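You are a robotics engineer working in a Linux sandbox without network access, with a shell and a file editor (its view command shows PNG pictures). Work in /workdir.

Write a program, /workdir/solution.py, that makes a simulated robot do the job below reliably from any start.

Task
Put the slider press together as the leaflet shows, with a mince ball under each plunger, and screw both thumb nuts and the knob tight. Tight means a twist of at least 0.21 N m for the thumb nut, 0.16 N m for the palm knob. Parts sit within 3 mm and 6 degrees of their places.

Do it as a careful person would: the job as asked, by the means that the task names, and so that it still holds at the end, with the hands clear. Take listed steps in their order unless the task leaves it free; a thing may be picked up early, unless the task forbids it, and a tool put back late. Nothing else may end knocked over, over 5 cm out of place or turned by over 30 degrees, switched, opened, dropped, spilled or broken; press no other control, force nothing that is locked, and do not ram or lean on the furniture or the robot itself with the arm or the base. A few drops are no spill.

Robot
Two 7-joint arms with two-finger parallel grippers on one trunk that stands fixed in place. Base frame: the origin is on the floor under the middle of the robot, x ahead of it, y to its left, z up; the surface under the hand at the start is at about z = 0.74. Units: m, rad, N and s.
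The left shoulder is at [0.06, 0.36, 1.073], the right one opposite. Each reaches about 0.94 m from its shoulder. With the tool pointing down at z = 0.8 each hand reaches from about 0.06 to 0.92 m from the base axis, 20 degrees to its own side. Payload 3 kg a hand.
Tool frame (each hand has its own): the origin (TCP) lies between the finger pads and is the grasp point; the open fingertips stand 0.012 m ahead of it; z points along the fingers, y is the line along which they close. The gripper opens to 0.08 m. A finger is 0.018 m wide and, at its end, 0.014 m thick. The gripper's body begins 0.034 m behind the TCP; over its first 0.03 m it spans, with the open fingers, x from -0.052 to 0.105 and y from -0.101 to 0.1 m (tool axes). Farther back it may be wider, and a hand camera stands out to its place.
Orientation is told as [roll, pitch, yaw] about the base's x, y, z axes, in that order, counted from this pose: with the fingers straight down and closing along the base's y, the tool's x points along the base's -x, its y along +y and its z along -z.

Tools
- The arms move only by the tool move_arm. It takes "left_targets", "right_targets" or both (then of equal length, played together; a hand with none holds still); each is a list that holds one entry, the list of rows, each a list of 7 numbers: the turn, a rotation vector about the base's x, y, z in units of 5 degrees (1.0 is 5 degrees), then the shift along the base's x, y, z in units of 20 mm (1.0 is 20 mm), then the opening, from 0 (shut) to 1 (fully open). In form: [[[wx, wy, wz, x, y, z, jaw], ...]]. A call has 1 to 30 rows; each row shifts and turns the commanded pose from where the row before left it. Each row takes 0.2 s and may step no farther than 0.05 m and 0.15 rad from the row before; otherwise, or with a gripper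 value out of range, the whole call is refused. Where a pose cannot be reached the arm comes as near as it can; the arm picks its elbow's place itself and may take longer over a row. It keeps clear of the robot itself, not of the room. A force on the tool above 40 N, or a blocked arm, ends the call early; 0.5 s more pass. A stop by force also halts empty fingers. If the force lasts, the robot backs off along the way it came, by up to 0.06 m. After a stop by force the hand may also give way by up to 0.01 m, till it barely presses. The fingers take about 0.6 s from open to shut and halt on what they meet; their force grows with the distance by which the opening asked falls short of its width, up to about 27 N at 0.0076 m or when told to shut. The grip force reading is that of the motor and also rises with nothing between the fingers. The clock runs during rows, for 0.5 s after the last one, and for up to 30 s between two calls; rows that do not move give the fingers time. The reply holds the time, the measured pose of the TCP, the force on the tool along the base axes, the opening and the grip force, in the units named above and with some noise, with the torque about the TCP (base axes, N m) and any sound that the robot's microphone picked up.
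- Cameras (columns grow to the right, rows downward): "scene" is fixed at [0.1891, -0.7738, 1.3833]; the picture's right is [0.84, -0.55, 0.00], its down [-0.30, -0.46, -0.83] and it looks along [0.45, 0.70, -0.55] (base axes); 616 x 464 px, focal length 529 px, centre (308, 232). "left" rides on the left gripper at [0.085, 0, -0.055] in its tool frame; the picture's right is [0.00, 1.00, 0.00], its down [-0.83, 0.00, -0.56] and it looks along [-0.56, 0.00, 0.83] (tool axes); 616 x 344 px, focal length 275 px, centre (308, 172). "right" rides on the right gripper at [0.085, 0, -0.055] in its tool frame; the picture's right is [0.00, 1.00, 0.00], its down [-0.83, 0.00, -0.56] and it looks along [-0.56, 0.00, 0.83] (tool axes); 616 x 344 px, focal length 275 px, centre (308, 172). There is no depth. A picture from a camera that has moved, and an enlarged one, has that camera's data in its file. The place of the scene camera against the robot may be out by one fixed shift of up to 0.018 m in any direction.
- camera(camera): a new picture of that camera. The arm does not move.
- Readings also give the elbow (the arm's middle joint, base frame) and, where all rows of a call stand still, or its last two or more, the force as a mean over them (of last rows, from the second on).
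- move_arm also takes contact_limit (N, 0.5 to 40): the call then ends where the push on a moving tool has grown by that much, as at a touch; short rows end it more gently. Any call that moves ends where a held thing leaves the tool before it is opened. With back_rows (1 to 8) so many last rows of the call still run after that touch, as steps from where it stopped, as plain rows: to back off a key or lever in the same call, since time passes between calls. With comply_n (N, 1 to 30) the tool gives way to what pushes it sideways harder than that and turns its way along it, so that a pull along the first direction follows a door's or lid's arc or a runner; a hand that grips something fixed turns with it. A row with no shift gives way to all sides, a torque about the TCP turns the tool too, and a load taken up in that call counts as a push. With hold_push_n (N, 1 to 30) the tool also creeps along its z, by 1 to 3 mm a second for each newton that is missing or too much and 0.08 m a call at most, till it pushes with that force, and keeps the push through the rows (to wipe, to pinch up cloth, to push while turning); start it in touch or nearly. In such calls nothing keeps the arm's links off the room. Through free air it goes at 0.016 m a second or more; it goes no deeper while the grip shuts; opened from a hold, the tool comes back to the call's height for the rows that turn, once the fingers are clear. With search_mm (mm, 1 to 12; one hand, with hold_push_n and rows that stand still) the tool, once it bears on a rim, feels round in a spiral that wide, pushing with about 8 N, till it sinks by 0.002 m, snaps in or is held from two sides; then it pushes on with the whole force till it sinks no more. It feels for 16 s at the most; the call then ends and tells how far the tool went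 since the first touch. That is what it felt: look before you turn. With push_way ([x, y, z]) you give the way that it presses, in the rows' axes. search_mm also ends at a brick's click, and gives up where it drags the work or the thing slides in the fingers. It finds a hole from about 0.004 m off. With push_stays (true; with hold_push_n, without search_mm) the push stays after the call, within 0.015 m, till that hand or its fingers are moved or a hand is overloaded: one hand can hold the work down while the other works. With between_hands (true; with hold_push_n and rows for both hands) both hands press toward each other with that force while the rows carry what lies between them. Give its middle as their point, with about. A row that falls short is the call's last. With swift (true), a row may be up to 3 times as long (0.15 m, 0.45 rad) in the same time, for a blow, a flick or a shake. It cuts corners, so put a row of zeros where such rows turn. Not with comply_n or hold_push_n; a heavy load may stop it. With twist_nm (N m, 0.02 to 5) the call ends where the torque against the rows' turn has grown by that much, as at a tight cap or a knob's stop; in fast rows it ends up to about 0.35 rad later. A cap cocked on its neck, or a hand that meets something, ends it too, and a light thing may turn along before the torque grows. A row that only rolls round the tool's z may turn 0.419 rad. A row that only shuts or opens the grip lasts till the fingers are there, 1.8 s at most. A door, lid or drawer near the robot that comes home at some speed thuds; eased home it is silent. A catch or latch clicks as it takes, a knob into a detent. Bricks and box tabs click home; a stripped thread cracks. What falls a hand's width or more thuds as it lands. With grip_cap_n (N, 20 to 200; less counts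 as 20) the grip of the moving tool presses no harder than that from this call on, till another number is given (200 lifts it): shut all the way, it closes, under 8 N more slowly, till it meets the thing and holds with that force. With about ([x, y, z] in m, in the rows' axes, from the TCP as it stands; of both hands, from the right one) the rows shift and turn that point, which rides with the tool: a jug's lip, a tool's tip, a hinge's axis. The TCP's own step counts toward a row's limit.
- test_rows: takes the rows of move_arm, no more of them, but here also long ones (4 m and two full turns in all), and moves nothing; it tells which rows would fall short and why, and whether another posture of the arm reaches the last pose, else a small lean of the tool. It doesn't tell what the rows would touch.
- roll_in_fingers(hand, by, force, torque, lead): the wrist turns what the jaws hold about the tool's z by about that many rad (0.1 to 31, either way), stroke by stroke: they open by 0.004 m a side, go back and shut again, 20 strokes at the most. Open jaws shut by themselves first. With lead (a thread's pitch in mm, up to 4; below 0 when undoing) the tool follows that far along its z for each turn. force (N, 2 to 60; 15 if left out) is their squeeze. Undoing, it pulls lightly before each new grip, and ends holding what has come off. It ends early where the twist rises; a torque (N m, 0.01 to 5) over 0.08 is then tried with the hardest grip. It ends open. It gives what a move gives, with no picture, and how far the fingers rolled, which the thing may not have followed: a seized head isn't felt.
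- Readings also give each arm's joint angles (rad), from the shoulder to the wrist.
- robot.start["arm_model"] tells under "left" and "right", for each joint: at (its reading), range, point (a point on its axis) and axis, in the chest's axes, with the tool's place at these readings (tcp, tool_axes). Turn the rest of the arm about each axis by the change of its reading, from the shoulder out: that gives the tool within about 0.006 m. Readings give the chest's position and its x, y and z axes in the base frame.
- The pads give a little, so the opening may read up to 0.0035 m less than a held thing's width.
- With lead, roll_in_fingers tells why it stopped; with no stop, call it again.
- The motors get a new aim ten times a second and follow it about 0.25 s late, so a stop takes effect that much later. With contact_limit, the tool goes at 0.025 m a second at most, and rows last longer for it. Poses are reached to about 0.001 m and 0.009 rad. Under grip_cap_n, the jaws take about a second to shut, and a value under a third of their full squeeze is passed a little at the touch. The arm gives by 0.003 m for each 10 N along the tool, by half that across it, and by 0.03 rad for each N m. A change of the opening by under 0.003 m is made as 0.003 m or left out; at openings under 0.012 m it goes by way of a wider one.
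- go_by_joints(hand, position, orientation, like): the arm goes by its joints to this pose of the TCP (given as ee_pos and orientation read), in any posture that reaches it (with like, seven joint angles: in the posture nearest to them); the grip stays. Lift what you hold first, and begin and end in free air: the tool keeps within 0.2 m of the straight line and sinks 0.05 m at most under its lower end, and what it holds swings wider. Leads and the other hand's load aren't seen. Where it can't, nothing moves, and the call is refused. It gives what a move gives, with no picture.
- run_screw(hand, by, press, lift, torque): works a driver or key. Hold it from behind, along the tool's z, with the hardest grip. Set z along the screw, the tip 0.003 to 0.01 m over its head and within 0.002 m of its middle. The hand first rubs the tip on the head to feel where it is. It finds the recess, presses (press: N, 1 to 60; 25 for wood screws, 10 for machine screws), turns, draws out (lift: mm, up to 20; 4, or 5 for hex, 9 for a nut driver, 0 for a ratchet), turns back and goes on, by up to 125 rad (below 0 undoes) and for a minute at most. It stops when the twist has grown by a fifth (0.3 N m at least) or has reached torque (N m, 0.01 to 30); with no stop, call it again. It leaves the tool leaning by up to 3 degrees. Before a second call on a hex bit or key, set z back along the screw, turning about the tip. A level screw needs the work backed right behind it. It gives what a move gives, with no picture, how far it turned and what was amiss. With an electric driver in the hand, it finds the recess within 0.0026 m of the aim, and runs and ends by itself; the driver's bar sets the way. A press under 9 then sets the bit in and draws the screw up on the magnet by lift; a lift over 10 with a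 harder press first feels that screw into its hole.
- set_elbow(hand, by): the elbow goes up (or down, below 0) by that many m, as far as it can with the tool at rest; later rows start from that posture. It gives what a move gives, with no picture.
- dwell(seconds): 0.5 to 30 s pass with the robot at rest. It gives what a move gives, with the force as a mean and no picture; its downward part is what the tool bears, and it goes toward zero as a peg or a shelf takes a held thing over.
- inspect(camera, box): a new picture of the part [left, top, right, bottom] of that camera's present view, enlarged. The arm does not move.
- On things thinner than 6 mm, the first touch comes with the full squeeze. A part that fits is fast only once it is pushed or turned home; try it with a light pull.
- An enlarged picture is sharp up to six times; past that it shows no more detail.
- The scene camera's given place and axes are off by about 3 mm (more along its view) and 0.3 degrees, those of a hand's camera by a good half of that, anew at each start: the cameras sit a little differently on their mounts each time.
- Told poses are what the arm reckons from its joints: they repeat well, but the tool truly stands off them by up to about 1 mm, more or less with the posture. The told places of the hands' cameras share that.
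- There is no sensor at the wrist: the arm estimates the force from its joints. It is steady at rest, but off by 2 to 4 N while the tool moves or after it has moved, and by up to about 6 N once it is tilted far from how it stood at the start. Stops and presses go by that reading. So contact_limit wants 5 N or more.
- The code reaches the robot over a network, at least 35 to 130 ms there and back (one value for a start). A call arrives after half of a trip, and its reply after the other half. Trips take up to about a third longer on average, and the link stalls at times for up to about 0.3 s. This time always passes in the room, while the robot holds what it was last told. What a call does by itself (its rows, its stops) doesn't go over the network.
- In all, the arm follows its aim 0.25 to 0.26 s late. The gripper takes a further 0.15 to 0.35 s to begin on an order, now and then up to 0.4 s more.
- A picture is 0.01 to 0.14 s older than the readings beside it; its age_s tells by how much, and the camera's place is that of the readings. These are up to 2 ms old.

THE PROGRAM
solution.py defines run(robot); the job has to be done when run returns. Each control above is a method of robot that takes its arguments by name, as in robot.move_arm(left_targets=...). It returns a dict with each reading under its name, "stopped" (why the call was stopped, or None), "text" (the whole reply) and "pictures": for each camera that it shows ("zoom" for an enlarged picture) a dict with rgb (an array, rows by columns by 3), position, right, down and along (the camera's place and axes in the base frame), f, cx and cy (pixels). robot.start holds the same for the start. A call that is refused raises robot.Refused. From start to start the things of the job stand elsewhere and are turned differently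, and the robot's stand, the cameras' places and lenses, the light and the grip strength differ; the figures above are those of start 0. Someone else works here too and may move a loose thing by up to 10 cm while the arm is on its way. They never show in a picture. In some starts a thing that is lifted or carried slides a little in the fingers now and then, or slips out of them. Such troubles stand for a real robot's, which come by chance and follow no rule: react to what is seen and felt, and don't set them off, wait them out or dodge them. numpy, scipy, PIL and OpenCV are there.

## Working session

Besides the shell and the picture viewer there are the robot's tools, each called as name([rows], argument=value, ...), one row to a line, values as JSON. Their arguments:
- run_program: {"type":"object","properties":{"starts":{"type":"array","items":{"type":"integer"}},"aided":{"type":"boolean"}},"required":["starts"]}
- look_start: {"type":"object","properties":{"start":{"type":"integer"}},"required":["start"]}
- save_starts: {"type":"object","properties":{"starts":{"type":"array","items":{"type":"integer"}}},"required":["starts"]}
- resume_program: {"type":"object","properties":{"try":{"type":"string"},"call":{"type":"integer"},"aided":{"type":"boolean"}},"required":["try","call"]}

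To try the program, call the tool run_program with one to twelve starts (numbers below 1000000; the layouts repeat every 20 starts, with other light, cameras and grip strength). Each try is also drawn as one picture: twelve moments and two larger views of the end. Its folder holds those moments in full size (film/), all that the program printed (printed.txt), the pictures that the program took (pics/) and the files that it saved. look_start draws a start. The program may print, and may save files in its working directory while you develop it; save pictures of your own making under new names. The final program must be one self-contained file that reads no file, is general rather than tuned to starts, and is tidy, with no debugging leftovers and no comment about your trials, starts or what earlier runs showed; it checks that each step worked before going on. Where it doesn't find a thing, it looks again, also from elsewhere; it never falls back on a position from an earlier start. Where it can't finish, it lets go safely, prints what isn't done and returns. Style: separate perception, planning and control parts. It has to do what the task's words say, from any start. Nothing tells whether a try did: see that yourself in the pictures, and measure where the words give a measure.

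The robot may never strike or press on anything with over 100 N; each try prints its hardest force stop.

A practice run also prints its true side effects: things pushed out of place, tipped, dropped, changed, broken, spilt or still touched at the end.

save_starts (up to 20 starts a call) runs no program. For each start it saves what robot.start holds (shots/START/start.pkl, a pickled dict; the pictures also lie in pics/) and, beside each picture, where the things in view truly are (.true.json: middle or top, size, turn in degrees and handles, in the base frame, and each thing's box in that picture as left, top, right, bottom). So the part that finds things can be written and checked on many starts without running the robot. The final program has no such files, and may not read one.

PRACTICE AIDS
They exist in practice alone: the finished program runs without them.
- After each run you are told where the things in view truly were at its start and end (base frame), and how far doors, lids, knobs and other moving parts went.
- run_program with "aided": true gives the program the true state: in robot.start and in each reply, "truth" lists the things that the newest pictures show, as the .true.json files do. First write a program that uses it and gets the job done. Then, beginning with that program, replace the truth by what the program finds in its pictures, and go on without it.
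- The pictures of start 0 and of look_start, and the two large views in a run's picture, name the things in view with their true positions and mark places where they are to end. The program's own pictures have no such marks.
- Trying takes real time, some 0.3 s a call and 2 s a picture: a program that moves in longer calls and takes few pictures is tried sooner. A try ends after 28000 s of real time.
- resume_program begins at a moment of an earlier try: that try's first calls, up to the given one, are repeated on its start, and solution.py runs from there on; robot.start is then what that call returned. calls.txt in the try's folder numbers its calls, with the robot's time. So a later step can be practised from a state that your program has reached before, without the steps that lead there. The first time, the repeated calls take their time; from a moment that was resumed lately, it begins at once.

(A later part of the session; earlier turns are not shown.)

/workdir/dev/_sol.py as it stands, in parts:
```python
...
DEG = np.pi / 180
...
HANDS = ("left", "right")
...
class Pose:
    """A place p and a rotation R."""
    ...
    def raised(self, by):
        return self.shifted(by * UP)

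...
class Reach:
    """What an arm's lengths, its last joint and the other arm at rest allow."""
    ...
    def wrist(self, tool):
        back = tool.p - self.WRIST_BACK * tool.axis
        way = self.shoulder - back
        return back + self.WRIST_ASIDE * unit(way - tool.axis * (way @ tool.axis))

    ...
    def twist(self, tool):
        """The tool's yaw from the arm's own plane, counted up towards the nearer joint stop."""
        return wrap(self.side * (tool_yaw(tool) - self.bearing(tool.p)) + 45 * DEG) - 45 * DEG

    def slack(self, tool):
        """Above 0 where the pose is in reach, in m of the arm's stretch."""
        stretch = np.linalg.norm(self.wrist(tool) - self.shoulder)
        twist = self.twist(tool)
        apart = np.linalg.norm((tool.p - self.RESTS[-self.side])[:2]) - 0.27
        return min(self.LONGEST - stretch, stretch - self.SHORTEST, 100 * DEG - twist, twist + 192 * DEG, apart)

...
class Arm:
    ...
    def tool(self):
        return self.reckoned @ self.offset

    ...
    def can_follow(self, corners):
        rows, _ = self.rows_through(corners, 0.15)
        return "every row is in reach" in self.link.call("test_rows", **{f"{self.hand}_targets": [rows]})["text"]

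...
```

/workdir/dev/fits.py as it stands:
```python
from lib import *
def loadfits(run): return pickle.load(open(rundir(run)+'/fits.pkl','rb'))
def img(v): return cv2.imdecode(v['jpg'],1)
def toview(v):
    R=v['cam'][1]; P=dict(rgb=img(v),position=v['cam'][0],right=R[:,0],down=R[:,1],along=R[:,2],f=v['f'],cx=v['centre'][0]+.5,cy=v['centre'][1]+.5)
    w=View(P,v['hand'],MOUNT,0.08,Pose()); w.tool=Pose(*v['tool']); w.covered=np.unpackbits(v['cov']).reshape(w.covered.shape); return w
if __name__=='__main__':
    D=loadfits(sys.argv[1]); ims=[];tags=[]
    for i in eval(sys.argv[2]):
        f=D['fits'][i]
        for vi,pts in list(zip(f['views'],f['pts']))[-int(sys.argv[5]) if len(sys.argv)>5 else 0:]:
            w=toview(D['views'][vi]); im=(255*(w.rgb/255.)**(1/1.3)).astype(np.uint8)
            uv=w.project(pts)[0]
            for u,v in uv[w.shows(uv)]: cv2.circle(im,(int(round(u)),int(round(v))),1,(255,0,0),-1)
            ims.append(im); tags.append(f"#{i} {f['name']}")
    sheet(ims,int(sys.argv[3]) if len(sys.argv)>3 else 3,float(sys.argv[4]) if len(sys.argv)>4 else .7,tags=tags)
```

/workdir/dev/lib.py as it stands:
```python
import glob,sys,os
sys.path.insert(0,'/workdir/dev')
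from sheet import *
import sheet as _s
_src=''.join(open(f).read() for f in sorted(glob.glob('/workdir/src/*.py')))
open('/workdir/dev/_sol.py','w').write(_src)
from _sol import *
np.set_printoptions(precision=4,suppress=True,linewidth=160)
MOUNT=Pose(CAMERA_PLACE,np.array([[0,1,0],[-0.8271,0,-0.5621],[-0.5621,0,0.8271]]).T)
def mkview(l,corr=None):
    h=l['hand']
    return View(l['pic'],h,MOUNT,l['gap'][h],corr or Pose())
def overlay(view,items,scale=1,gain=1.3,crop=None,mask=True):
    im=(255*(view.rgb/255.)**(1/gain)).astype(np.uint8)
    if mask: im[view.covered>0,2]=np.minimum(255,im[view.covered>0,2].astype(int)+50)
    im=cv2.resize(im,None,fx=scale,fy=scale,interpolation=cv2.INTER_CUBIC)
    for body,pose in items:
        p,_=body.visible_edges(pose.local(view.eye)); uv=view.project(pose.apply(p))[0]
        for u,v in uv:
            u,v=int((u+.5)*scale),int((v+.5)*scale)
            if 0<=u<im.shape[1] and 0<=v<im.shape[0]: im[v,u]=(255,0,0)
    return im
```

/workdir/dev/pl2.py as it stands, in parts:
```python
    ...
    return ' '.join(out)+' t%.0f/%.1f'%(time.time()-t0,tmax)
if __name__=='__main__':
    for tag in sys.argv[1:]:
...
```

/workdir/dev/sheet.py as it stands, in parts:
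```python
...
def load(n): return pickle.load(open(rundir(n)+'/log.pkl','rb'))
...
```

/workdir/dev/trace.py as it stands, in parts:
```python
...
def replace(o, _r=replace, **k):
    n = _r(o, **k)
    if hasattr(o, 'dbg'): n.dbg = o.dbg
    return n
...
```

run_program(starts=[0,1,2,3], aided=true)

```text
start 0: the program ran to its end; ended at 50 s after 402 calls; force stops 0; side effects: none; picture: runs/020_start0/film.png
truly, at the start (base frame, m): press base middle [0.583, -0.089, 0.817], turned -89.0 degrees; lifter disc middle [0.37, -0.113, 0.746], turned -137.0 degrees; mould ring middle [0.701, -0.091, 0.773], turned 113.0 degrees; mince ball middle [0.393, -0.319, 0.76], turned -161.0 degrees; plunger middle [0.638, 0.255, 0.761], turned -70.0 degrees; lifter disc middle [0.408, 0.423, 0.746], turned 173.0 degrees; mould ring middle [0.614, 0.141, 0.773], turned -178.0 degrees; mince ball middle [0.571, -0.452, 0.766], turned -55.0 degrees; plunger middle [0.687, 0.111, 0.761], turned 86.0 degrees; lifter disc middle [0.423, 0.311, 0.746], turned 36.0 degrees; mould ring middle [0.754, 0.254, 0.773], turned -163.0 degrees; mince ball middle [0.708, -0.216, 0.76], turned 104.0 degrees; plunger middle [0.665, 0.379, 0.761], turned -107.0 degrees; press bar middle [0.452, -0.042, 0.753], turned -86.0 degrees; press spring middle [0.759, -0.438, 0.789], turned -14.0 degrees; guide bush middle [0.47, -0.262, 0.75], turned -72.0 degrees
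truly, at the end (base frame, m): press base middle [0.583, -0.089, 0.817], turned -89.0 degrees; lifter disc middle [0.37, -0.113, 0.746], turned -137.0 degrees; mould ring middle [0.701, -0.091, 0.773], turned 113.0 degrees; mince ball middle [0.393, -0.319, 0.76], turned -161.0 degrees; plunger middle [0.638, 0.255, 0.761], turned -70.0 degrees; lifter disc middle [0.408, 0.423, 0.746], turned 173.0 degrees; mould ring middle [0.614, 0.141, 0.773], turned -178.0 degrees; mince ball middle [0.571, -0.452, 0.766], turned -55.0 degrees; plunger middle [0.687, 0.111, 0.761], turned 86.0 degrees; lifter disc middle [0.423, 0.311, 0.746], turned 36.0 degrees; mould ring middle [0.754, 0.254, 0.773], turned -163.0 degrees; mince ball middle [0.708, -0.216, 0.76], turned 104.0 degrees; plunger middle [0.665, 0.379, 0.761], turned -107.0 degrees; press bar middle [0.452, -0.042, 0.753], turned -86.0 degrees; press spring middle [0.759, -0.438, 0.789], turned -14.0 degrees; guide bush middle [0.47, -0.262, 0.75], turned -72.0 degrees

start 1: the program ran to its end; ended at 59 s after 403 calls; force stops 0; side effects: none; picture: runs/020_start1/film.png
truly, at the start (base frame, m): press base middle [0.519, -0.141, 0.817], turned -89.0 degrees; lifter disc middle [0.53, 0.074, 0.746], turned -71.0 degrees; mould ring middle [0.801, 0.086, 0.773], turned -6.0 degrees; mince ball middle [0.705, -0.432, 0.76], turned -102.0 degrees; plunger middle [0.309, 0.212, 0.761], turned 18.0 degrees; lifter disc middle [0.421, 0.15, 0.746], turned 80.0 degrees; mould ring middle [0.614, 0.094, 0.773], turned -82.0 degrees; mince ball middle [0.501, -0.438, 0.765], turned -18.0 degrees; plunger middle [0.639, -0.028, 0.761], turned -96.0 degrees; lifter disc middle [0.423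, 0.298, 0.746], turned 117.0 degrees; mould ring middle [0.524, 0.317, 0.773], turned -96.0 degrees; mince ball middle [0.683, -0.196, 0.76], turned -106.0 degrees; plunger middle [0.522, 0.198, 0.761], turned -123.0 degrees; press bar middle [0.425, -0.143, 0.753], turned -89.0 degrees; press spring middle [0.64, -0.578, 0.789], turned 152.0 degrees; guide bush middle [0.363, -0.148, 0.75], turned -77.0 degrees
truly, at the end (base frame, m): press base middle [0.519, -0.141, 0.817], turned -89.0 degrees; lifter disc middle [0.53, 0.074, 0.746], turned -71.0 degrees; mould ring middle [0.801, 0.086, 0.773], turned -6.0 degrees; mince ball middle [0.705, -0.432, 0.76], turned -102.0 degrees; plunger middle [0.309, 0.212, 0.761], turned 18.0 degrees; lifter disc middle [0.421, 0.15, 0.746], turned 80.0 degrees; mould ring middle [0.614, 0.094, 0.773], turned -82.0 degrees; mince ball middle [0.501, -0.438, 0.765], turned -18.0 degrees; plunger middle [0.639, -0.028, 0.761], turned -96.0 degrees; lifter disc middle [0.423, 0.298, 0.746], turned 117.0 degrees; mould ring middle [0.524, 0.317, 0.773], turned -96.0 degrees; mince ball middle [0.683, -0.196, 0.76], turned -106.0 degrees; plunger middle [0.522, 0.198, 0.761], turned -123.0 degrees; press bar middle [0.425, -0.143, 0.753], turned -89.0 degrees; press spring middle [0.64, -0.578, 0.789], turned 152.0 degrees; guide bush middle [0.363, -0.148, 0.75], turned -77.0 degrees

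start 2: the program ran to its end; ended at 47 s after 402 calls; force stops 0; side effects: none; picture: runs/020_start2/film.png
truly, at the start (base frame, m): press base middle [0.552, -0.137, 0.817], turned -101.0 degrees; lifter disc middle [0.272, 0.101, 0.746], turned 102.0 degrees; mould ring middle [0.59, 0.075, 0.773], turned 90.0 degrees; mince ball middle [0.523, -0.342, 0.76], turned 3.0 degrees; plunger middle [0.682, -0.103, 0.761], turned 103.0 degrees; mould ring middle [0.754, 0.186, 0.773], turned 89.0 degrees; mince ball middle [0.683, -0.336, 0.76], turned 160.0 degrees; plunger middle [0.636, 0.152, 0.761], turned -90.0 degrees; lifter disc middle [0.371, 0.209, 0.746], turned 178.0 degrees; mould ring middle [0.465, 0.143, 0.773], turned -37.0 degrees; mince ball middle [0.491, -0.607, 0.76], turned 122.0 degrees; plunger middle [0.52, 0.375, 0.761], turned 52.0 degrees; press bar middle [0.388, -0.183, 0.753], turned -89.0 degrees; press spring middle [0.708, -0.462, 0.789], turned -41.0 degrees; guide bush middle [0.314, -0.307, 0.75], turned 42.0 degrees; press spring middle [0.686, -0.26, 0.789], turned -49.0 degrees
truly, at the end (base frame, m): press base middle [0.552, -0.137, 0.817], turned -101.0 degrees; lifter disc middle [0.272, 0.101, 0.746], turned 102.0 degrees; mould ring middle [0.59, 0.075, 0.773], turned 90.0 degrees; mince ball middle [0.523, -0.342, 0.76], turned 3.0 degrees; plunger middle [0.682, -0.103, 0.761], turned 103.0 degrees; lifter disc middle [0.412, 0.323, 0.746], turned 118.0 degrees; mould ring middle [0.754, 0.186, 0.773], turned 89.0 degrees; mince ball middle [0.683, -0.336, 0.76], turned 160.0 degrees; plunger middle [0.636, 0.152, 0.761], turned -90.0 degrees; lifter disc middle [0.371, 0.209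, 0.746], turned 178.0 degrees; mould ring middle [0.465, 0.143, 0.773], turned -37.0 degrees; mince ball middle [0.491, -0.607, 0.76], turned 122.0 degrees; plunger middle [0.52, 0.375, 0.761], turned 52.0 degrees; press bar middle [0.388, -0.183, 0.753], turned -89.0 degrees; press spring middle [0.708, -0.462, 0.789], turned -41.0 degrees; guide bush middle [0.314, -0.307, 0.75], turned 42.0 degrees

start 3: the program ran to its end; ended at 49 s after 402 calls; force stops 0; side effects: none; picture: runs/020_start3/film.png
truly, at the start (base frame, m): press base middle [0.634, -0.055, 0.817], turned -95.0 degrees; lifter disc middle [0.402, 0.205, 0.746], turned 114.0 degrees; mould ring middle [0.777, 0.237, 0.773], turned -82.0 degrees; mince ball middle [0.603, -0.522, 0.76], turned -116.0 degrees; plunger middle [0.772, 0.001, 0.761], turned -176.0 degrees; lifter disc middle [0.548, 0.272, 0.746], turned 47.0 degrees; mould ring middle [0.779, 0.397, 0.773], turned 113.0 degrees; mince ball middle [0.497, -0.362, 0.766], turned 45.0 degrees; plunger middle [0.642, 0.228, 0.761], turned 33.0 degrees; lifter disc middle [0.463, 0.349, 0.746], turned 98.0 degrees; mould ring middle [0.602, 0.472, 0.773], turned -136.0 degrees; mince ball middle [0.391, -0.159, 0.76], turned 65.0 degrees; plunger middle [0.459, 0.129, 0.761], turned -91.0 degrees; press bar middle [0.517, -0.077, 0.753], turned -86.0 degrees; press spring middle [0.741, -0.132, 0.789], turned 115.0 degrees; guide bush middle [0.444, -0.008, 0.75], turned 43.0 degrees
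truly, at the end (base frame, m): press base middle [0.634, -0.055, 0.817], turned -95.0 degrees; lifter disc middle [0.402, 0.205, 0.746], turned 114.0 degrees; mould ring middle [0.777, 0.237, 0.773], turned -82.0 degrees; mince ball middle [0.603, -0.522, 0.76], turned -116.0 degrees; plunger middle [0.772, 0.001, 0.761], turned -176.0 degrees; lifter disc middle [0.548, 0.272, 0.746], turned 47.0 degrees; mould ring middle [0.779, 0.397, 0.773], turned 113.0 degrees; mince ball middle [0.497, -0.362, 0.766], turned 45.0 degrees; plunger middle [0.642, 0.228, 0.761], turned 33.0 degrees; mould ring middle [0.602, 0.472, 0.773], turned -136.0 degrees; mince ball middle [0.391, -0.159, 0.76], turned 65.0 degrees; plunger middle [0.459, 0.129, 0.761], turned -91.0 degrees; press bar middle [0.517, -0.077, 0.753], turned -86.0 degrees; press spring middle [0.741, -0.132, 0.789], turned 115.0 degrees; guide bush middle [0.444, -0.008, 0.75], turned 43.0 degrees; press spring middle [0.748, -0.181, 0.789], turned -22.0 degrees
```

```bash
cd /workdir/dev; cat > rc.py <<'EOF'
from lib import *
import re,collections
D=[r for f in glob.glob('/workdir/runs/020_start*/reach.pkl') for r in pickle.load(open(f,'rb'))]
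R={h:Reach(h) for h in HANDS}
rows=[]
for h,p,Rm,lean,n,t in D:
    r=R[h]; tool=Pose(p,Rm); w=r.wrist(tool)
    rows.append(dict(h=h,p=p,tool=tool,lean=round(lean/DEG),ok='every row is in reach' in t,t=t,st=np.linalg.norm(w-r.shoulder),st2=np.linalg.norm(r.wrist(tool.raised(.15))-r.shoulder),tw=r.twist(tool)/DEG,sl=min(r.slack(tool),r.slack(tool.raised(.15)))))
if __name__=='__main__':
    print(len(rows))
    for l in sorted({r['lean'] for r in rows}):
        q=[r for r in rows if r['lean']==l]
        print(l,'pred ok&ok',sum(r['sl']>0 and r['ok'] for r in q),'pred ok&fail',sum(r['sl']>0 and not r['ok'] for r in q),'pred no&ok',sum(r['sl']<=0 and r['ok'] for r in q),'no&no',sum(r['sl']<=0 and not r['ok'] for r in q))
    c=collections.Counter(re.sub(r'-?\d+\.?\d*','#',r['t'])[:330] for r in rows if r['sl']>0 and not r['ok'])
    for k,v in c.most_common(6): print(v,k.replace('\n',' | '))
    print([ (r['h'][0],r['p'][:2].round(2).tolist(),round(r['st'],2),round(r['tw']),r['ok']) for r in rows if r['lean']==0 and min(r['st'],r['st2'])<0.215][:40])
EOF
python3 rc.py
```

```text
1600
-45 pred ok&ok 144 pred ok&fail 4 pred no&ok 30 no&no 36
-30 pred ok&ok 133 pred ok&fail 2 pred no&ok 38 no&no 20
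-15 pred ok&ok 130 pred ok&fail 1 pred no&ok 32 no&no 18
0 pred ok&ok 221 pred ok&fail 5 pred no&ok 84 no&no 45
15 pred ok&ok 131 pred ok&fail 1 pred no&ok 34 no&no 13
30 pred ok&ok 108 pred ok&fail 1 pred no&ok 40 no&no 31
45 pred ok&ok 116 pred ok&fail 1 pred no&ok 29 no&no 23
55 pred ok&ok 87 pred ok&fail 5 pred no&ok 24 no&no 13
3 left hand would fall short: row #, #, # (row #: the arm would meet the other arm; short by # m and # rad; no clear posture reaches the last pose from here; it does with the tool turned by [#, #, #] rad about the base axes)
2 right hand would fall short: row # (row #: the arm would meet the robot's body; short by # m and # rad; no clear posture reaches the last pose from here; it does with the tool turned by [#, #, #] rad about the base axes)
2 left hand would fall short: row # (row #: joint # at its end (# is at the shoulder); short by # m and # rad; no clear posture reaches the last pose from here; it does with the tool turned by [#, #, #] rad about the base axes)
1 left hand would fall short: row #, #, #, # (row #: the arm would meet the other arm; short by # m and # rad; no clear posture reaches the last pose from here; it does with the tool turned by [#, #, #] rad about the base axes)
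1 left hand would fall short: row # (row #: the arm would meet the robot's body; short by # m and # rad; no clear posture reaches the last pose from here; it does with the tool turned by [#, #, #] rad about the base axes)
1 right hand would fall short: row # (row #: joint # at its end (# is at the shoulder); short by # m and # rad; no clear posture reaches the last pose from here; it does with the tool turned by [#, #, #] rad about the base axes)
[('l', [0.31, 0.24], np.float64(0.21), 57, True), ('l', [0.25, 0.19], np.float64(0.2), -47, False), ('l', [0.18, 0.58], np.float64(0.19), 110, False), ('r', [0.19, -0.56], np.float64(0.18), -113, False), ('r', [0.29, -0.17], np.float64(0.23), 2, True), ('r', [0.27, -0.46], np.float64(0.17), -106, False), ('r', [0.26, -0.42], np.float64(0.16), 42, False), ('l', [0.31, 0.4], np.float64(0.19), -121, False), ('l', [0.25, 0.34], np.float64(0.14), -157, False), ('r', [0.18, -0.21], np.float64(0.14), 23, False), ('l', [0.3, 0.35], np.float64(0.18), -101, False), ('l', [0.27, 0.15], np.float64(0.23), 25, True), ('l', [0.24, 0.37], np.float64(0.14), -118, False), ('r', [0.24, -0.55], np.float64(0.2), -156, True), ('l', [0.34, 0.28], np.float64(0.22), 34, True), ('r', [0.27, -0.2], np.float64(0.2), -37, True), ('l', [0.24, 0.19], np.float64(0.18), -196, False), ('l', [0.21, 0.14], np.float64(0.2), 86, True), ('l', [0.3, 0.29], np.float64(0.19), 119, False), ('r', [0.19, -0.31], np.float64(0.11), 89, False), ('l', [0.25, 0.4], np.float64(0.14), 106, False), ('r', [0.18, -0.47], np.float64(0.12), -93, False), ('r', [0.23, -0.43], np.float64(0.14), -209, False), ('r', [0.33, -0.38], np.float64(0.21), -190, False), ('r', [0.26, -0.46], np.float64(0.17), 30, False), ('l', [0.26, 0.22], np.float64(0.18), -65, False), ('r', [0.26, -0.35], np.float64(0.15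), -176, False), ('l', [0.18, 0.24], np.float64(0.13), -111, False), ('r', [0.27, -0.53], np.float64(0.2), -176, False), ('r', [0.31, -0.3], np.float64(0.2), -67, True), ('l', [0.28, 0.37], np.float64(0.17), -116, False), ('r', [0.18, -0.45], np.float64(0.12), -150, False), ('r', [0.29, -0.52], np.float64(0.22), -80, True), ('r', [0.22, -0.5], np.float64(0.16), -130, False), ('r', [0.27, -0.31], np.float64(0.16), 29, False), ('l', [0.23, 0.3], np.float64(0.13), -66, False), ('l', [0.29, 0.23], np.float64(0.2), -172, False), ('r', [0.22, -0.41], np.float64(0.13), -98, False), ('r', [0.28, -0.5], np.float64(0.2), -55, True), ('l', [0.21, 0.15], np.float64(0.19), 78, False)]
```

```bash
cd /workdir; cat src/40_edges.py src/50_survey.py
```

```text
# ======================================================================================
# Perception: pictures, and fitting a model's edges to them
# ======================================================================================

def camera_pose(picture):
    """The camera's pose; its R has the columns right, down and along."""
    axes = np.stack([picture["right"], picture["down"], picture["along"]], 1)
    return Pose(picture["position"], Rotation.from_matrix(axes).as_matrix())


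class View:
    """One picture from a hand's camera, with the poses of the camera and of the tool."""

    def __init__(self, picture, hand, mount, gap, correction):
        self.told = camera_pose(picture)
        self.camera = self.told @ correction
        self.f = float(picture["f"])
        self.centre = np.array([picture["cx"], picture["cy"]], float) - 0.5
        self.rgb = np.asarray(picture["rgb"])
        self.hand, self.tool = hand, self.told @ mount.inverse()
        self.covered = np.zeros(self.rgb.shape[:2], np.uint8)
        self.around, self._tones = [], {}
        for hull in finger_hulls(gap):
            self.cover(self.tool.apply(hull))

    @property
    def eye(self):
        return self.camera.p

    def project(self, points):
        """Pixel indices and depths of points."""
        local = self.camera.local(points)
        return self.centre + self.f * local[..., :2] / np.maximum(local[..., 2:], 0.01), local[..., 2]

    def rays(self, pixels):
        flat = (np.asarray(pixels, float) - self.centre) / self.f
        return np.concatenate([flat, np.ones(flat.shape[:-1] + (1,))], -1) @ self.camera.R.T

    def on_plane(self, pixels, z):
        rays = self.rays(pixels)
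        return self.eye + rays * (z - self.eye[2]) / np.minimum(rays[..., 2:], -1e-3)

    def cover(self, points):
        """Marks what lies behind the convex hull of these points as hidden."""
        outline = cv2.convexHull(np.clip(np.round(self.project(points)[0]), -8000, 8000).astype(np.int32))
        cv2.fillConvexPoly(self.covered, outline, 1)

    def behind(self, thing):
        """The same view with the thing in the way."""
        view = copy.copy(self)
        view.covered = self.covered.copy()
        for shape, offset in thing.kind.body.members:
            points = thing.pose.apply(shape.cloud() + offset)
            points = points[self.project(points)[1] > 0.01]
            view.cover(points + 1.5 * MM * unit(points - thing.middle))
        return view

    def among(self, things):
        """The same view with these things known to stand about."""
        view = copy.copy(self)
        view.around = things
        return view

    def unhidden(self, points):
        hidden = np.zeros(len(points), bool)
        for thing in self.around:
            hidden |= thing.kind.body.hides(thing.pose.local(points), thing.pose.local(self.eye))
        return ~hidden

    def shows(self, pixels, border=2):
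        height, width = self.covered.shape
        u, v = np.moveaxis(np.round(pixels).astype(int), -1, 0)
        inside = (u >= border) & (u < width - border) & (v >= border) & (v < height - border)
        return inside & (self.covered[np.clip(v, 0, height - 1), np.clip(u, 0, width - 1)] == 0)

    def tones(self, blur):
        """The picture on a scale where an edge in the shade counts nearly as one in the light."""
        if blur not in self._tones:
            smooth = cv2.GaussianBlur(self.rgb.astype(np.float32), (0, 0), blur)
            self._tones[blur] = np.log(smooth + 25)
        return self._tones[blur]


def sample(image, pixels, how=cv2.INTER_LINEAR):
    pixels = pixels.astype(np.float32)
    return cv2.remap(image, pixels[..., 0], pixels[..., 1], how, borderMode=cv2.BORDER_REPLICATE)


class EdgeHits:
    """For each visible edge point of a body: the picture's edges across it, within reach.

    offsets are in m at the point's depth, and slopes tells how a point's shift changes them.
    """
    KEPT = 6
    HALF_STRENGTH = 0.035

    def __init__(self, view, body, pose, reach):
        points, tangents = body.visible_edges(pose.local(view.eye))
        points, tangents = pose.apply(points), tangents @ pose.R.T
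        pixels, depths = view.project(points)
        seen = view.shows(pixels) & (depths > 0.03) & view.unhidden(points)
        self.view, self.points = view, points[seen]
        self.pixels, depths, tangents = pixels[seen], depths[seen], tangents[seen]
        along = unit(view.project(self.points + 1e-5 * tangents)[0] - self.pixels)
        self.across = np.stack([-along[:, 1], along[:, 0]], 1)
        self.pixel_size = depths / view.f
        lean = np.sum(self.across * (self.pixels - view.centre), 1) / view.f
        self.slopes = np.column_stack([self.across, -lean]) @ view.camera.R.T
        self.offsets = self.strengths = np.zeros((0, self.KEPT))
        if len(self.points):
            self._search(along, reach)

    def _search(self, along, reach):
        size = np.median(self.pixel_size)
        span = int(np.clip(reach / size, 4, 90))
        steps = np.arange(-span, span + 0.25, 0.5)
        lines = self.pixels[:, None] + steps[None, :, None] * self.across[:, None]
        tones = self.view.tones(0.8)
        beside = np.clip(0.3 * MM / size, 0.7, 2.0) * along[:, None]
        profile = sum(sample(tones, lines + k * beside, cv2.INTER_CUBIC) for k in (-1, 0, 1)) / 3
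        slope = np.sqrt(np.mean((profile[:, 2:] - profile[:, :-2]) ** 2, -1))
        before, middle, after = slope[:, :-2], slope[:, 1:-1], slope[:, 2:]
        peak = (middle > before) & (middle >= after) & self.view.shows(lines[:, 2:-2], 1)
        fine = 0.25 * (before - after) / np.minimum(before - 2 * middle + after, -1e-9)
        strength = np.where(peak, middle ** 2 / (middle ** 2 + self.HALF_STRENGTH ** 2), 0)
        strength *= 0.7 + 0.3 * middle / (middle.max(1, keepdims=True) + 1e-9)
        best = np.argsort(-strength, 1)[:, :self.KEPT]
        offsets = steps[2:-2] + np.clip(fine, -0.25, 0.25)
        self.offsets = np.take_along_axis(offsets, best, 1) * self.pixel_size[:, None]
        self.strengths = np.take_along_axis(strength, best, 1)

    def twist_slopes(self, origin):
        """How the offsets change with a twist (shift, turn) of the body about origin."""
        return np.hstack([self.slopes, np.cross(self.points - origin, self.slopes)])


def best_shift(hits, slopes, reach):
    """The shift along two directions at which most edge points meet an edge, and its score."""
    offsets, strengths = (np.vstack([getattr(h, n) for h in hits]) for n in ("offsets", "strengths"))
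    thin = slice(None, None, max(1, len(slopes) // 250))
    width = max(reach / 10, np.median(np.concatenate([h.pixel_size for h in hits])) * 0.7)
    line = np.arange(-reach, reach + 1e-9, width)
    grid = np.stack(np.meshgrid(line, line), -1).reshape(-1, 2)
    misses = offsets[None, thin] - (grid @ slopes[thin].T)[..., None]
    scores = (strengths[thin] * np.exp(-0.5 * (misses / width) ** 2)).max(2).mean(1)
    return grid[np.argmax(scores)]


def solve_edges(hits, slopes, spreads, past, widths):
    """Robust least squares for the parameters' step; each width narrows the choice of edges.

    spreads are the parameters' prior spreads and past how far they have gone already.
    Returns the step and the share of the edge points that then lie on an edge.
    """
    offsets, strengths = (np.vstack([getattr(h, n) for h in hits]) for n in ("offsets", "strengths"))
    grain = np.concatenate([h.pixel_size for h in hits])
    rows, step = np.arange(len(slopes)), np.zeros(len(spreads))
    for width in widths:
        width = np.maximum(width, 0.6 * grain)
        for _ in range(3):
            misses = offsets - (slopes @ step)[:, None]
            fits = strengths * np.exp(-0.5 * (misses / width[:, None]) ** 2)
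            choice = fits.argmax(1)
            weights = fits[rows, choice] / (3 * width) ** 2
            normal = slopes.T @ (weights[:, None] * slopes) + np.diag(spreads ** -2.0)
            pull = slopes.T @ (weights * offsets[rows, choice]) - past / spreads ** 2
            step = np.linalg.solve(normal, pull)
    near = np.abs(offsets - (slopes @ step)[:, None]) < np.maximum(0.35 * MM, grain)[:, None]
    return step, float(np.mean((strengths * near).max(1)))


@dataclass
class Fit:
    pose: Pose
    support: float
    count: int


SLIDE = np.eye(6)[:2]
SLIDE_AND_LIFT = np.eye(6)[:3]
SLIDE_AND_YAW = np.eye(6)[[0, 1, 5]]


def fit_body(views, body, pose, twists=SLIDE, spreads=None, reach=4 * MM):
    """Moves the body by the given twists till its edges lie on the pictures' edges.

    The first two twists are searched over the whole reach first.
    """
    twists = np.asarray(twists, float)
    spreads = np.full(len(twists), 0.05) if spreads is None else np.asarray(spreads, float)
    past, support = np.zeros(len(twists)), 0.0
    for stage, (span, widths) in enumerate([(1.5 * reach, None),
                                            (max(reach / 2, 2 * MM), [0.8 * MM, 0.5 * MM, 0.3 * MM]),
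                                            (1.2 * MM, [0.3 * MM, 0.2 * MM, 0.12 * MM])]):
        hits = [EdgeHits(view, body, pose, span) for view in views]
        slopes = np.vstack([np.zeros((0, 6))] + [h.twist_slopes(pose.p) for h in hits]) @ twists.T
        if len(slopes) < 15:
            return Fit(pose, 0.0, len(slopes))
        if stage == 0:
            step = np.concatenate([best_shift(hits, slopes[:, :2], reach), np.zeros(len(twists) - 2)])
        else:
            step, support = solve_edges(hits, slopes, spreads, past, widths)
        past += step
        pose = pose.twisted(step @ twists)
    return Fit(pose, support, len(slopes))


def calibrate(views, body, pose):
    """Finds how the camera sits on its mount, from views of one upright body from several sides.

    Returns the camera's correction and the body's fit.
    """
    twists = np.eye(6)[[0, 1, 2, 5]]
    spreads = np.array([0.05, 0.05, 1 * MM, 0.3] + [2 * MM] * 3 + [0.2 * DEG] * 3)
    poses = [fit_body([view], body, pose, SLIDE_AND_YAW, reach=8 * MM).pose for view in views]
    past, correction, support = np.zeros(10), Pose(), 0.0
    for widths in (None, [0.5 * MM, 0.3 * MM], [0.3 * MM, 0.15 * MM]):
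        hits = [EdgeHits(view, body, pose if widths else own, 2 * MM) for view, own in zip(views, poses)]
        if widths is None:
            for h, own in zip(hits, poses):
                moved = own.apply(pose.local(h.points)) - h.points
                h.offsets = h.offsets * 0 + np.sum(h.slopes * moved, 1)[:, None]
        slopes = np.vstack([np.hstack([h.twist_slopes(pose.p) @ twists.T,
                                       -h.twist_slopes(h.view.eye) @ np.kron(np.eye(2), h.view.camera.R)])
                            for h in hits])
        step, support = solve_edges(hits, slopes, spreads, past, widths or [5 * MM, 1 * MM])
        past += step
        pose = pose.twisted(step[:4] @ twists)
        correction = correction @ Pose(step[4:7], turn(step[7:]))
        for view in views:
            view.camera = view.told @ correction
    return correction, Fit(pose, support, len(slopes))


# ======================================================================================
# Perception: colours, and a map of the table from several pictures
# ======================================================================================

# ln(red / green) and ln(blue / green), less the same for the table's green.
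TINTS = {"green": (0.0, 0.0), "grey": (0.13, 0.15), "purple": (0.5, 0.85),
         "warm": (0.55, -0.33), "brass": (0.42, -1.0), "wood": (0.72, -0.62)}


class Colours:
    """A picture's pixels sorted by material; the table sets the scale for colour and light."""

    def __init__(self, view):
        self.view = view
        logs = np.log(cv2.GaussianBlur(view.rgb.astype(np.float32), (0, 0), 0.9) + 4)
        logs -= self._table_colour(logs)
        tint = logs[..., [0, 2]] - logs[..., 1:2]
        nearest = np.argmin([np.sum((tint - t) ** 2, -1) for t in np.float32(list(TINTS.values()))], 0)
        self.layers = {name: nearest == i for i, name in enumerate(TINTS)}
        green, grey = self.layers["green"], self.layers["grey"]
        light = logs.mean(-1)
        light -= self._spread(light, green & (view.covered == 0))
        sharp = view.tones(0.6).mean(-1)
        slope = np.hypot(cv2.Sobel(sharp, -1, 1, 0), cv2.Sobel(sharp, -1, 0, 1)) / 8
        self.layers.update(white=grey & (light > 0.3), black=(grey | green) & (light < -0.55),
                           steel=grey & (light > -0.5), warm=self.layers["warm"] | self.layers["wood"],
                           light=light, busy=np.clip(slope / 0.08, 0, 1) * (grey | green))

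    def _table_colour(self, logs):
        height, width = logs.shape[:2]
        pixels = np.stack(np.meshgrid(np.arange(0, width, 3), np.arange(0, height, 3)), -1).reshape(-1, 2)
        x, y, _ = self.view.on_plane(pixels, TABLE_Z).T
        pixels = pixels[(x > 0.28) & (x < 0.95) & (np.abs(y) < 0.6) & self.view.shows(pixels)]
        colours = logs[pixels[:, 1], pixels[:, 0]] if len(pixels) > 50 else logs.reshape(-1, 3)
        greenness = colours[:, 1] - 0.8 * colours[:, 0] - 0.2 * colours[:, 2]
        return np.median(colours[greenness > np.percentile(greenness, 60)], 0)

    @staticmethod
    def _spread(values, where):
        """The values' broad mean over the chosen pixels, round each pixel."""
        size = values.shape[::-1]
        small = [cv2.resize(np.float32(m), (size[0] // 8, size[1] // 8), interpolation=cv2.INTER_AREA)
                 for m in (values * where, where)]
        total, weight = (cv2.GaussianBlur(m, (0, 0), 4) for m in small)
        return cv2.resize(total / (weight + 0.01), size)


def kernel(inner, outer, cell):
    """Averages over a ring."""
    line = np.arange(-np.ceil(outer / cell), np.ceil(outer / cell) + 1) * cell
    radius = np.hypot(*np.meshgrid(line, line))
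    ring = np.clip((outer - radius) / cell + 0.5, 0, 1) * np.clip((radius - inner) / cell + 0.5 + (inner == 0), 0, 1)
    return np.float32(ring / ring.sum())


def patch_kernel(boxes, yaw, cell):
    """Averages over rectangles (along from, to, across from, to; in mm) turned by yaw."""
    boxes = np.array(boxes, float) * MM
    size = np.ceil(np.hypot(np.abs(boxes[:, :2]).max(), np.abs(boxes[:, 2:]).max()) / cell)
    x, y = np.meshgrid(*[np.arange(-size, size + 1) * cell] * 2, indexing="ij")
    along, across = x * np.cos(yaw) + y * np.sin(yaw), y * np.cos(yaw) - x * np.sin(yaw)
    total = sum(np.clip(np.minimum(along - a, b - along) / cell + 0.5, 0, 1)
                * np.clip(np.minimum(across - c, d - across) / cell + 0.5, 0, 1) for a, b, c, d in boxes)
    return np.float32(total / total.sum())


class TableMap:
    """What the pictures show at each spot of a level plane, averaged over the pictures."""
    CELL = 2 * MM

    def __init__(self, views, low=(0.14, -0.80), high=(1.10, 0.76)):
        self.colours = [Colours(view) for view in views]
        self.low = np.array(low)
        lines = [np.arange(a, b, self.CELL) for a, b in zip(low, high)]
        self.xy = np.stack(np.meshgrid(*lines, indexing="ij"), -1)
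        self._plane = (None, None)

    def _sight(self, height):
        if self._plane[0] != height:
            points = np.dstack([self.xy, np.full(self.xy.shape[:2], TABLE_Z + height)])
            sights = []
            for colours in self.colours:
                view = colours.view
                pixels, depths = view.project(points)
                steep = (view.eye[2] - TABLE_Z - height) / np.linalg.norm(points - view.eye, axis=-1)
                sights.append((np.float32(pixels), np.float32(view.shows(pixels) * (depths > 0.05) * steep ** 3)))
            self._plane = (height, sights)
        return self._plane[1]

    def layer(self, name, height):
        sights = self._sight(height)
        total = sum(sample(np.float32(c.layers[name]), pixels) * weight
                    for c, (pixels, weight) in zip(self.colours, sights))
        return total / (sum(weight for _, weight in sights) + 0.01)

    def ring_mean(self, layer, inner, outer):
        return cv2.filter2D(layer, -1, kernel(inner * MM, outer * MM, self.CELL))

    def spot(self, name, height, inside, outside):
        """High where a round patch of the material lies with none of it around (sizes in mm)."""
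        layer = self.layer(name, height * MM)
        return self.ring_mean(layer, *inside) - self.ring_mean(layer, *outside)

    def pattern(self, layer, inside, outside, yaws):
        """The same for a pattern of rectangles, in its best direction: scores and directions."""
        best, best_yaws = np.full(layer.shape, -9, np.float32), np.zeros(layer.shape)
        for yaw in yaws:
            score = sum(sign * cv2.filter2D(layer, -1, patch_kernel(boxes, yaw, self.CELL))
                        for sign, boxes in ((1, inside), (-1, outside)))
            best_yaws[score > best] = yaw
            best = np.maximum(best, score)
        return best, best_yaws

    def strip(self, layer, length, width, rim, step=6):
        a, b = length / 2, width / 2
        around = [(-a - rim, a + rim, b, b + rim), (-a - rim, a + rim, -b - rim, -b),
                  (a, a + rim, -b, b), (-a - rim, -a, -b, b)]
        return self.pattern(layer, [(-a, a, -b, b)], around, np.arange(-90, 90, step) * DEG)

    def peaks(self, score, least, apart, count):
        """The best spots as (place, score, cell), no two nearer than apart."""
        score, found = score.copy(), []
        while len(found) < count and score.max() > least:
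            cell = np.unravel_index(np.argmax(score), score.shape)
            found.append((self.xy[cell], float(score[cell]), cell))
            score[np.linalg.norm(self.xy - self.xy[cell], axis=-1) < apart] = -9
        return found
```

```bash
cd /workdir; cat src/20_shapes.py
```

```text
# ======================================================================================
# Models: shapes that can tell where their edges show, from the leaflet's parts
# ======================================================================================

EDGE_STEP = 1.2 * MM
CLOUD_STEP = 7 * MM
SKIN = 0.2 * MM


def line_edge(a, b, step=EDGE_STEP):
    a, b = np.asarray(a, float), np.asarray(b, float)
    count = max(2, int(np.linalg.norm(b - a) / step))
    share = (np.arange(count)[:, None] + 0.5) / count
    return a + share * (b - a), np.tile(unit(b - a), (count, 1))


def circle_edge(radius, z, centre=(0.0, 0.0), step=EDGE_STEP, least=24):
    angle = np.linspace(0, 2 * np.pi, max(least, int(2 * np.pi * radius / step)), endpoint=False)
    c, s = np.cos(angle), np.sin(angle)
    return (np.stack([centre[0] + radius * c, centre[1] + radius * s, z + 0 * c], 1),
            np.stack([-s, c, 0 * c], 1))


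def joined(edges):
    edges = list(edges) + [(np.zeros((0, 3)), np.zeros((0, 3)))]
    return np.vstack([e[0] for e in edges]), np.vstack([e[1] for e in edges])


class Lathe:
    """A turned part. Its outline runs (radius, height) in mm, up the outside and down the bore.

    creases lists the outline's corners that show as circles, smooth those that are rounded off.
    """
    CELL = 0.1 * MM

    def __init__(self, outline, creases=(), smooth=(), rim=True):
        self.outline = np.array(outline, float) * MM
        self.creases = [self.outline[i] for i in creases]
        self.radius, self.height = self.outline.max(0)
        self.rim = rim
        both_sides = np.vstack([self.outline, self.outline[::-1] * [-1, 1]])
        self.pad = int(self.radius / self.CELL) + 4
        section = np.zeros((int(self.height / self.CELL) + 8, 2 * self.pad), np.uint8)
        for half in np.split(both_sides, 2):
            cv2.fillPoly(section, [np.round(half / self.CELL + [self.pad, 4]).astype(np.int32)], 1)
        self.section = cv2.erode(section, np.ones((5, 5), np.uint8))[:, self.pad:] > 0
        self.samples, self.normals = self._sample_outline(smooth)

    def _sample_outline(self, smooth):
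        """Points of the outline with their normals' angles: along its sides and round its corners."""
        sides = np.diff(self.outline, axis=0)
        angles = np.arctan2(-sides[:, 0], sides[:, 1])
        samples = []
        for i, (start, side) in enumerate(zip(self.outline, sides)):
            count = max(2, int(np.linalg.norm(side) / (0.15 * MM)))
            samples += [(*(start + side * (k + 0.5) / count), angles[i]) for k in range(count)]
            if i and i in smooth:
                samples += [(*start, angle) for angle in np.arange(angles[i - 1], angles[i], 0.25 * DEG)]
        samples = np.array([s for s in samples if np.cos(s[2]) > 0.01])
        return samples[:, :2], np.stack([np.cos(samples[:, 2]), np.sin(samples[:, 2])], 1)

    def contains(self, points):
        column = np.round(np.hypot(points[..., 0], points[..., 1]) / self.CELL).astype(int)
        row = np.round(points[..., 2] / self.CELL).astype(int) + 4
        rows, columns = self.section.shape
        return self.section[np.clip(row, 0, rows - 1), np.clip(column, 0, columns - 1)]

    def bounds(self):
        return np.array([[-self.radius, -self.radius, 0], [self.radius, self.radius, self.height]])

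    def cloud(self):
        lengths = np.concatenate([[0], np.cumsum(np.linalg.norm(np.diff(self.outline, axis=0), axis=1))])
        corners = np.unique(np.round(lengths / (3 * MM)), return_index=True)[1]
        stations = np.concatenate([lengths[corners], np.arange(CLOUD_STEP / 2, lengths[-1], CLOUD_STEP)])
        levels = np.stack([np.interp(stations, lengths, column) for column in self.outline.T], 1)
        return np.vstack([circle_edge(r, z, step=CLOUD_STEP, least=10)[0] for r, z in levels])

    def edges(self, eye):
        circles = [circle_edge(r, z) for r, z in self.creases]
        return joined(circles + ([self._rim(eye)] if self.rim else []))

    def _rim(self, eye):
        """Where the eye's rays graze the surface."""
        (r, z), (nr, nz) = self.samples.T, self.normals.T
        cosine = (r + nz / nr * (z - eye[2])) / max(np.hypot(eye[0], eye[1]), 1e-6)
        keep = np.tile(np.abs(cosine) < 1, 2)
        half = np.arccos(np.clip(cosine, -1, 1))
        angle = (np.arctan2(eye[1], eye[0]) + np.concatenate([half, -half]))[keep]
        r, z, nr, nz = (np.tile(v, 2)[keep] for v in (r, z, nr, nz))
        points = np.stack([r * np.cos(angle), r * np.sin(angle), z], 1)
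        normals = np.stack([nr * np.cos(angle), nr * np.sin(angle), nz], 1)
        spread = np.unique(np.round(points / EDGE_STEP), axis=0, return_index=True)[1]
        return points[spread], unit(np.cross(normals, points - eye))[spread]


class Slab:
    """A flat block (sizes in mm) with holes along its middle line; its top face's edges show."""

    def __init__(self, length, width, height, holes=(), hole_radius=0.0):
        self.half = np.array([length, width]) * MM / 2
        self.height = height * MM
        self.holes = [x * MM for x in holes]
        self.hole_radius = hole_radius * MM

    def contains(self, points):
        inside = np.all(np.abs(points[..., :2]) < self.half - SKIN, -1)
        return inside & (points[..., 2] > SKIN) & (points[..., 2] < self.height - SKIN)

    def bounds(self):
        return np.array([[*-self.half, 0], [*self.half, self.height]])

    def cloud(self):
        x, y = (np.linspace(-h, h, int(2 * h / CLOUD_STEP) + 2) for h in self.half)
        return np.array([[a, b, self.height] for a in x for b in y])

    def edges(self, eye):
        corners = [[*(self.half * s), self.height] for s in ((1, 1), (-1, 1), (-1, -1), (1, -1))]
        return joined([line_edge(corners[i - 1], corners[i], 2.5 * EDGE_STEP) for i in range(4)]
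                      + [circle_edge(self.hole_radius, self.height, (x, 0), EDGE_STEP / 2)
                         for x in self.holes])


class Coil:
    """A wire (sizes in mm) wound round the z axis; rise gives its height after so many turns."""

    def __init__(self, radius, wire, rise):
        turns, heights = np.array(rise, float).T
        angle = np.arange(0, turns[-1], 1.5 * EDGE_STEP / (2 * np.pi * radius * MM)) * 2 * np.pi
        self.line = np.stack([radius * np.cos(angle), radius * np.sin(angle),
                              np.interp(angle / (2 * np.pi), turns, heights)], 1) * MM
        self.tangents = unit(np.gradient(self.line, axis=0))
        self.wire = wire * MM / 2
        self.envelope = rod(radius + wire / 2, heights[-1] + wire / 2)

    def contains(self, points):
        return self.envelope.contains(points)

    def bounds(self):
        return self.envelope.bounds()

    def cloud(self):
        return self.envelope.cloud()

    def edges(self, eye):
        rays = unit(self.line - eye)
        beside = self.wire * unit(np.cross(self.tangents, rays))
        points, tangents = joined((self.line + side * beside, self.tangents) for side in (1, -1))
        rays = unit(points - eye)
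        reach = rays @ (self.line - eye).T
        miss = np.sum((self.line - eye) ** 2, 1) - reach ** 2
        ahead = reach < np.linalg.norm(points - eye, axis=1, keepdims=True) - 2 * self.wire
        seen = ~np.any(ahead & (miss < (1.1 * self.wire) ** 2), 1)
        return points[seen], tangents[seen]


def box_corners(bounds):
    return np.array([[x, y, z] for x in bounds[:, 0] for y in bounds[:, 1] for z in bounds[:, 2]])


def ray_meets(shape, points, eye):
    """Which of the rays from the points to the eye pass through the shape (all in its frame)."""
    low, high = shape.bounds()
    way = unit(eye - points)
    way = np.where(np.abs(way) < 1e-9, 1e-9, way)
    a, b = (low - points) / way, (high - points) / way
    near, far = np.maximum(np.minimum(a, b).max(1), 0), np.maximum(a, b).min(1)
    crossing = np.flatnonzero(far > near)
    meets = np.zeros(len(points), bool)
    if len(crossing):
        along = np.linspace(near[crossing], far[crossing], 48, axis=1)
        probes = points[crossing, None] + along[..., None] * way[crossing, None]
        meets[crossing] = shape.contains(probes).any(1)
    return meets


class Body:
    """Shapes fixed to one another, each at its offset."""

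    def __init__(self, members):
        self.members = [(shape, np.array(offset, float)) for shape, offset in members]

    def shifted(self, by):
        return Body([(shape, offset + by) for shape, offset in self.members])

    @cached_property
    def cloud(self):
        """Points all over the surface, for keeping clear of it."""
        return np.vstack([shape.cloud() + offset for shape, offset in self.members])

    def hides(self, points, eye, own_edges=False):
        """Which points the body hides. A coil sorts out its own edges, and hides all else."""
        hidden = np.zeros(len(points), bool)
        for shape, offset in self.members:
            if not (own_edges and isinstance(shape, Coil)):
                hidden |= ray_meets(shape, points - offset, eye - offset)
        return hidden

    def visible_edges(self, eye):
        found = [(shape.edges(eye - offset), offset) for shape, offset in self.members]
        points, tangents = joined((p + offset, t) for (p, t), offset in found)
        seen = ~self.hides(points, eye, own_edges=True)
        return points[seen], tangents[seen]


def alone(shape):
    return Body([(shape, (0, 0, 0))])


def rod(radius, height):
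    return Lathe([(0, 0), (radius, 0), (radius, height - 0.8), (radius - 0.8, height), (0, height)], creases=(2, 3))
```

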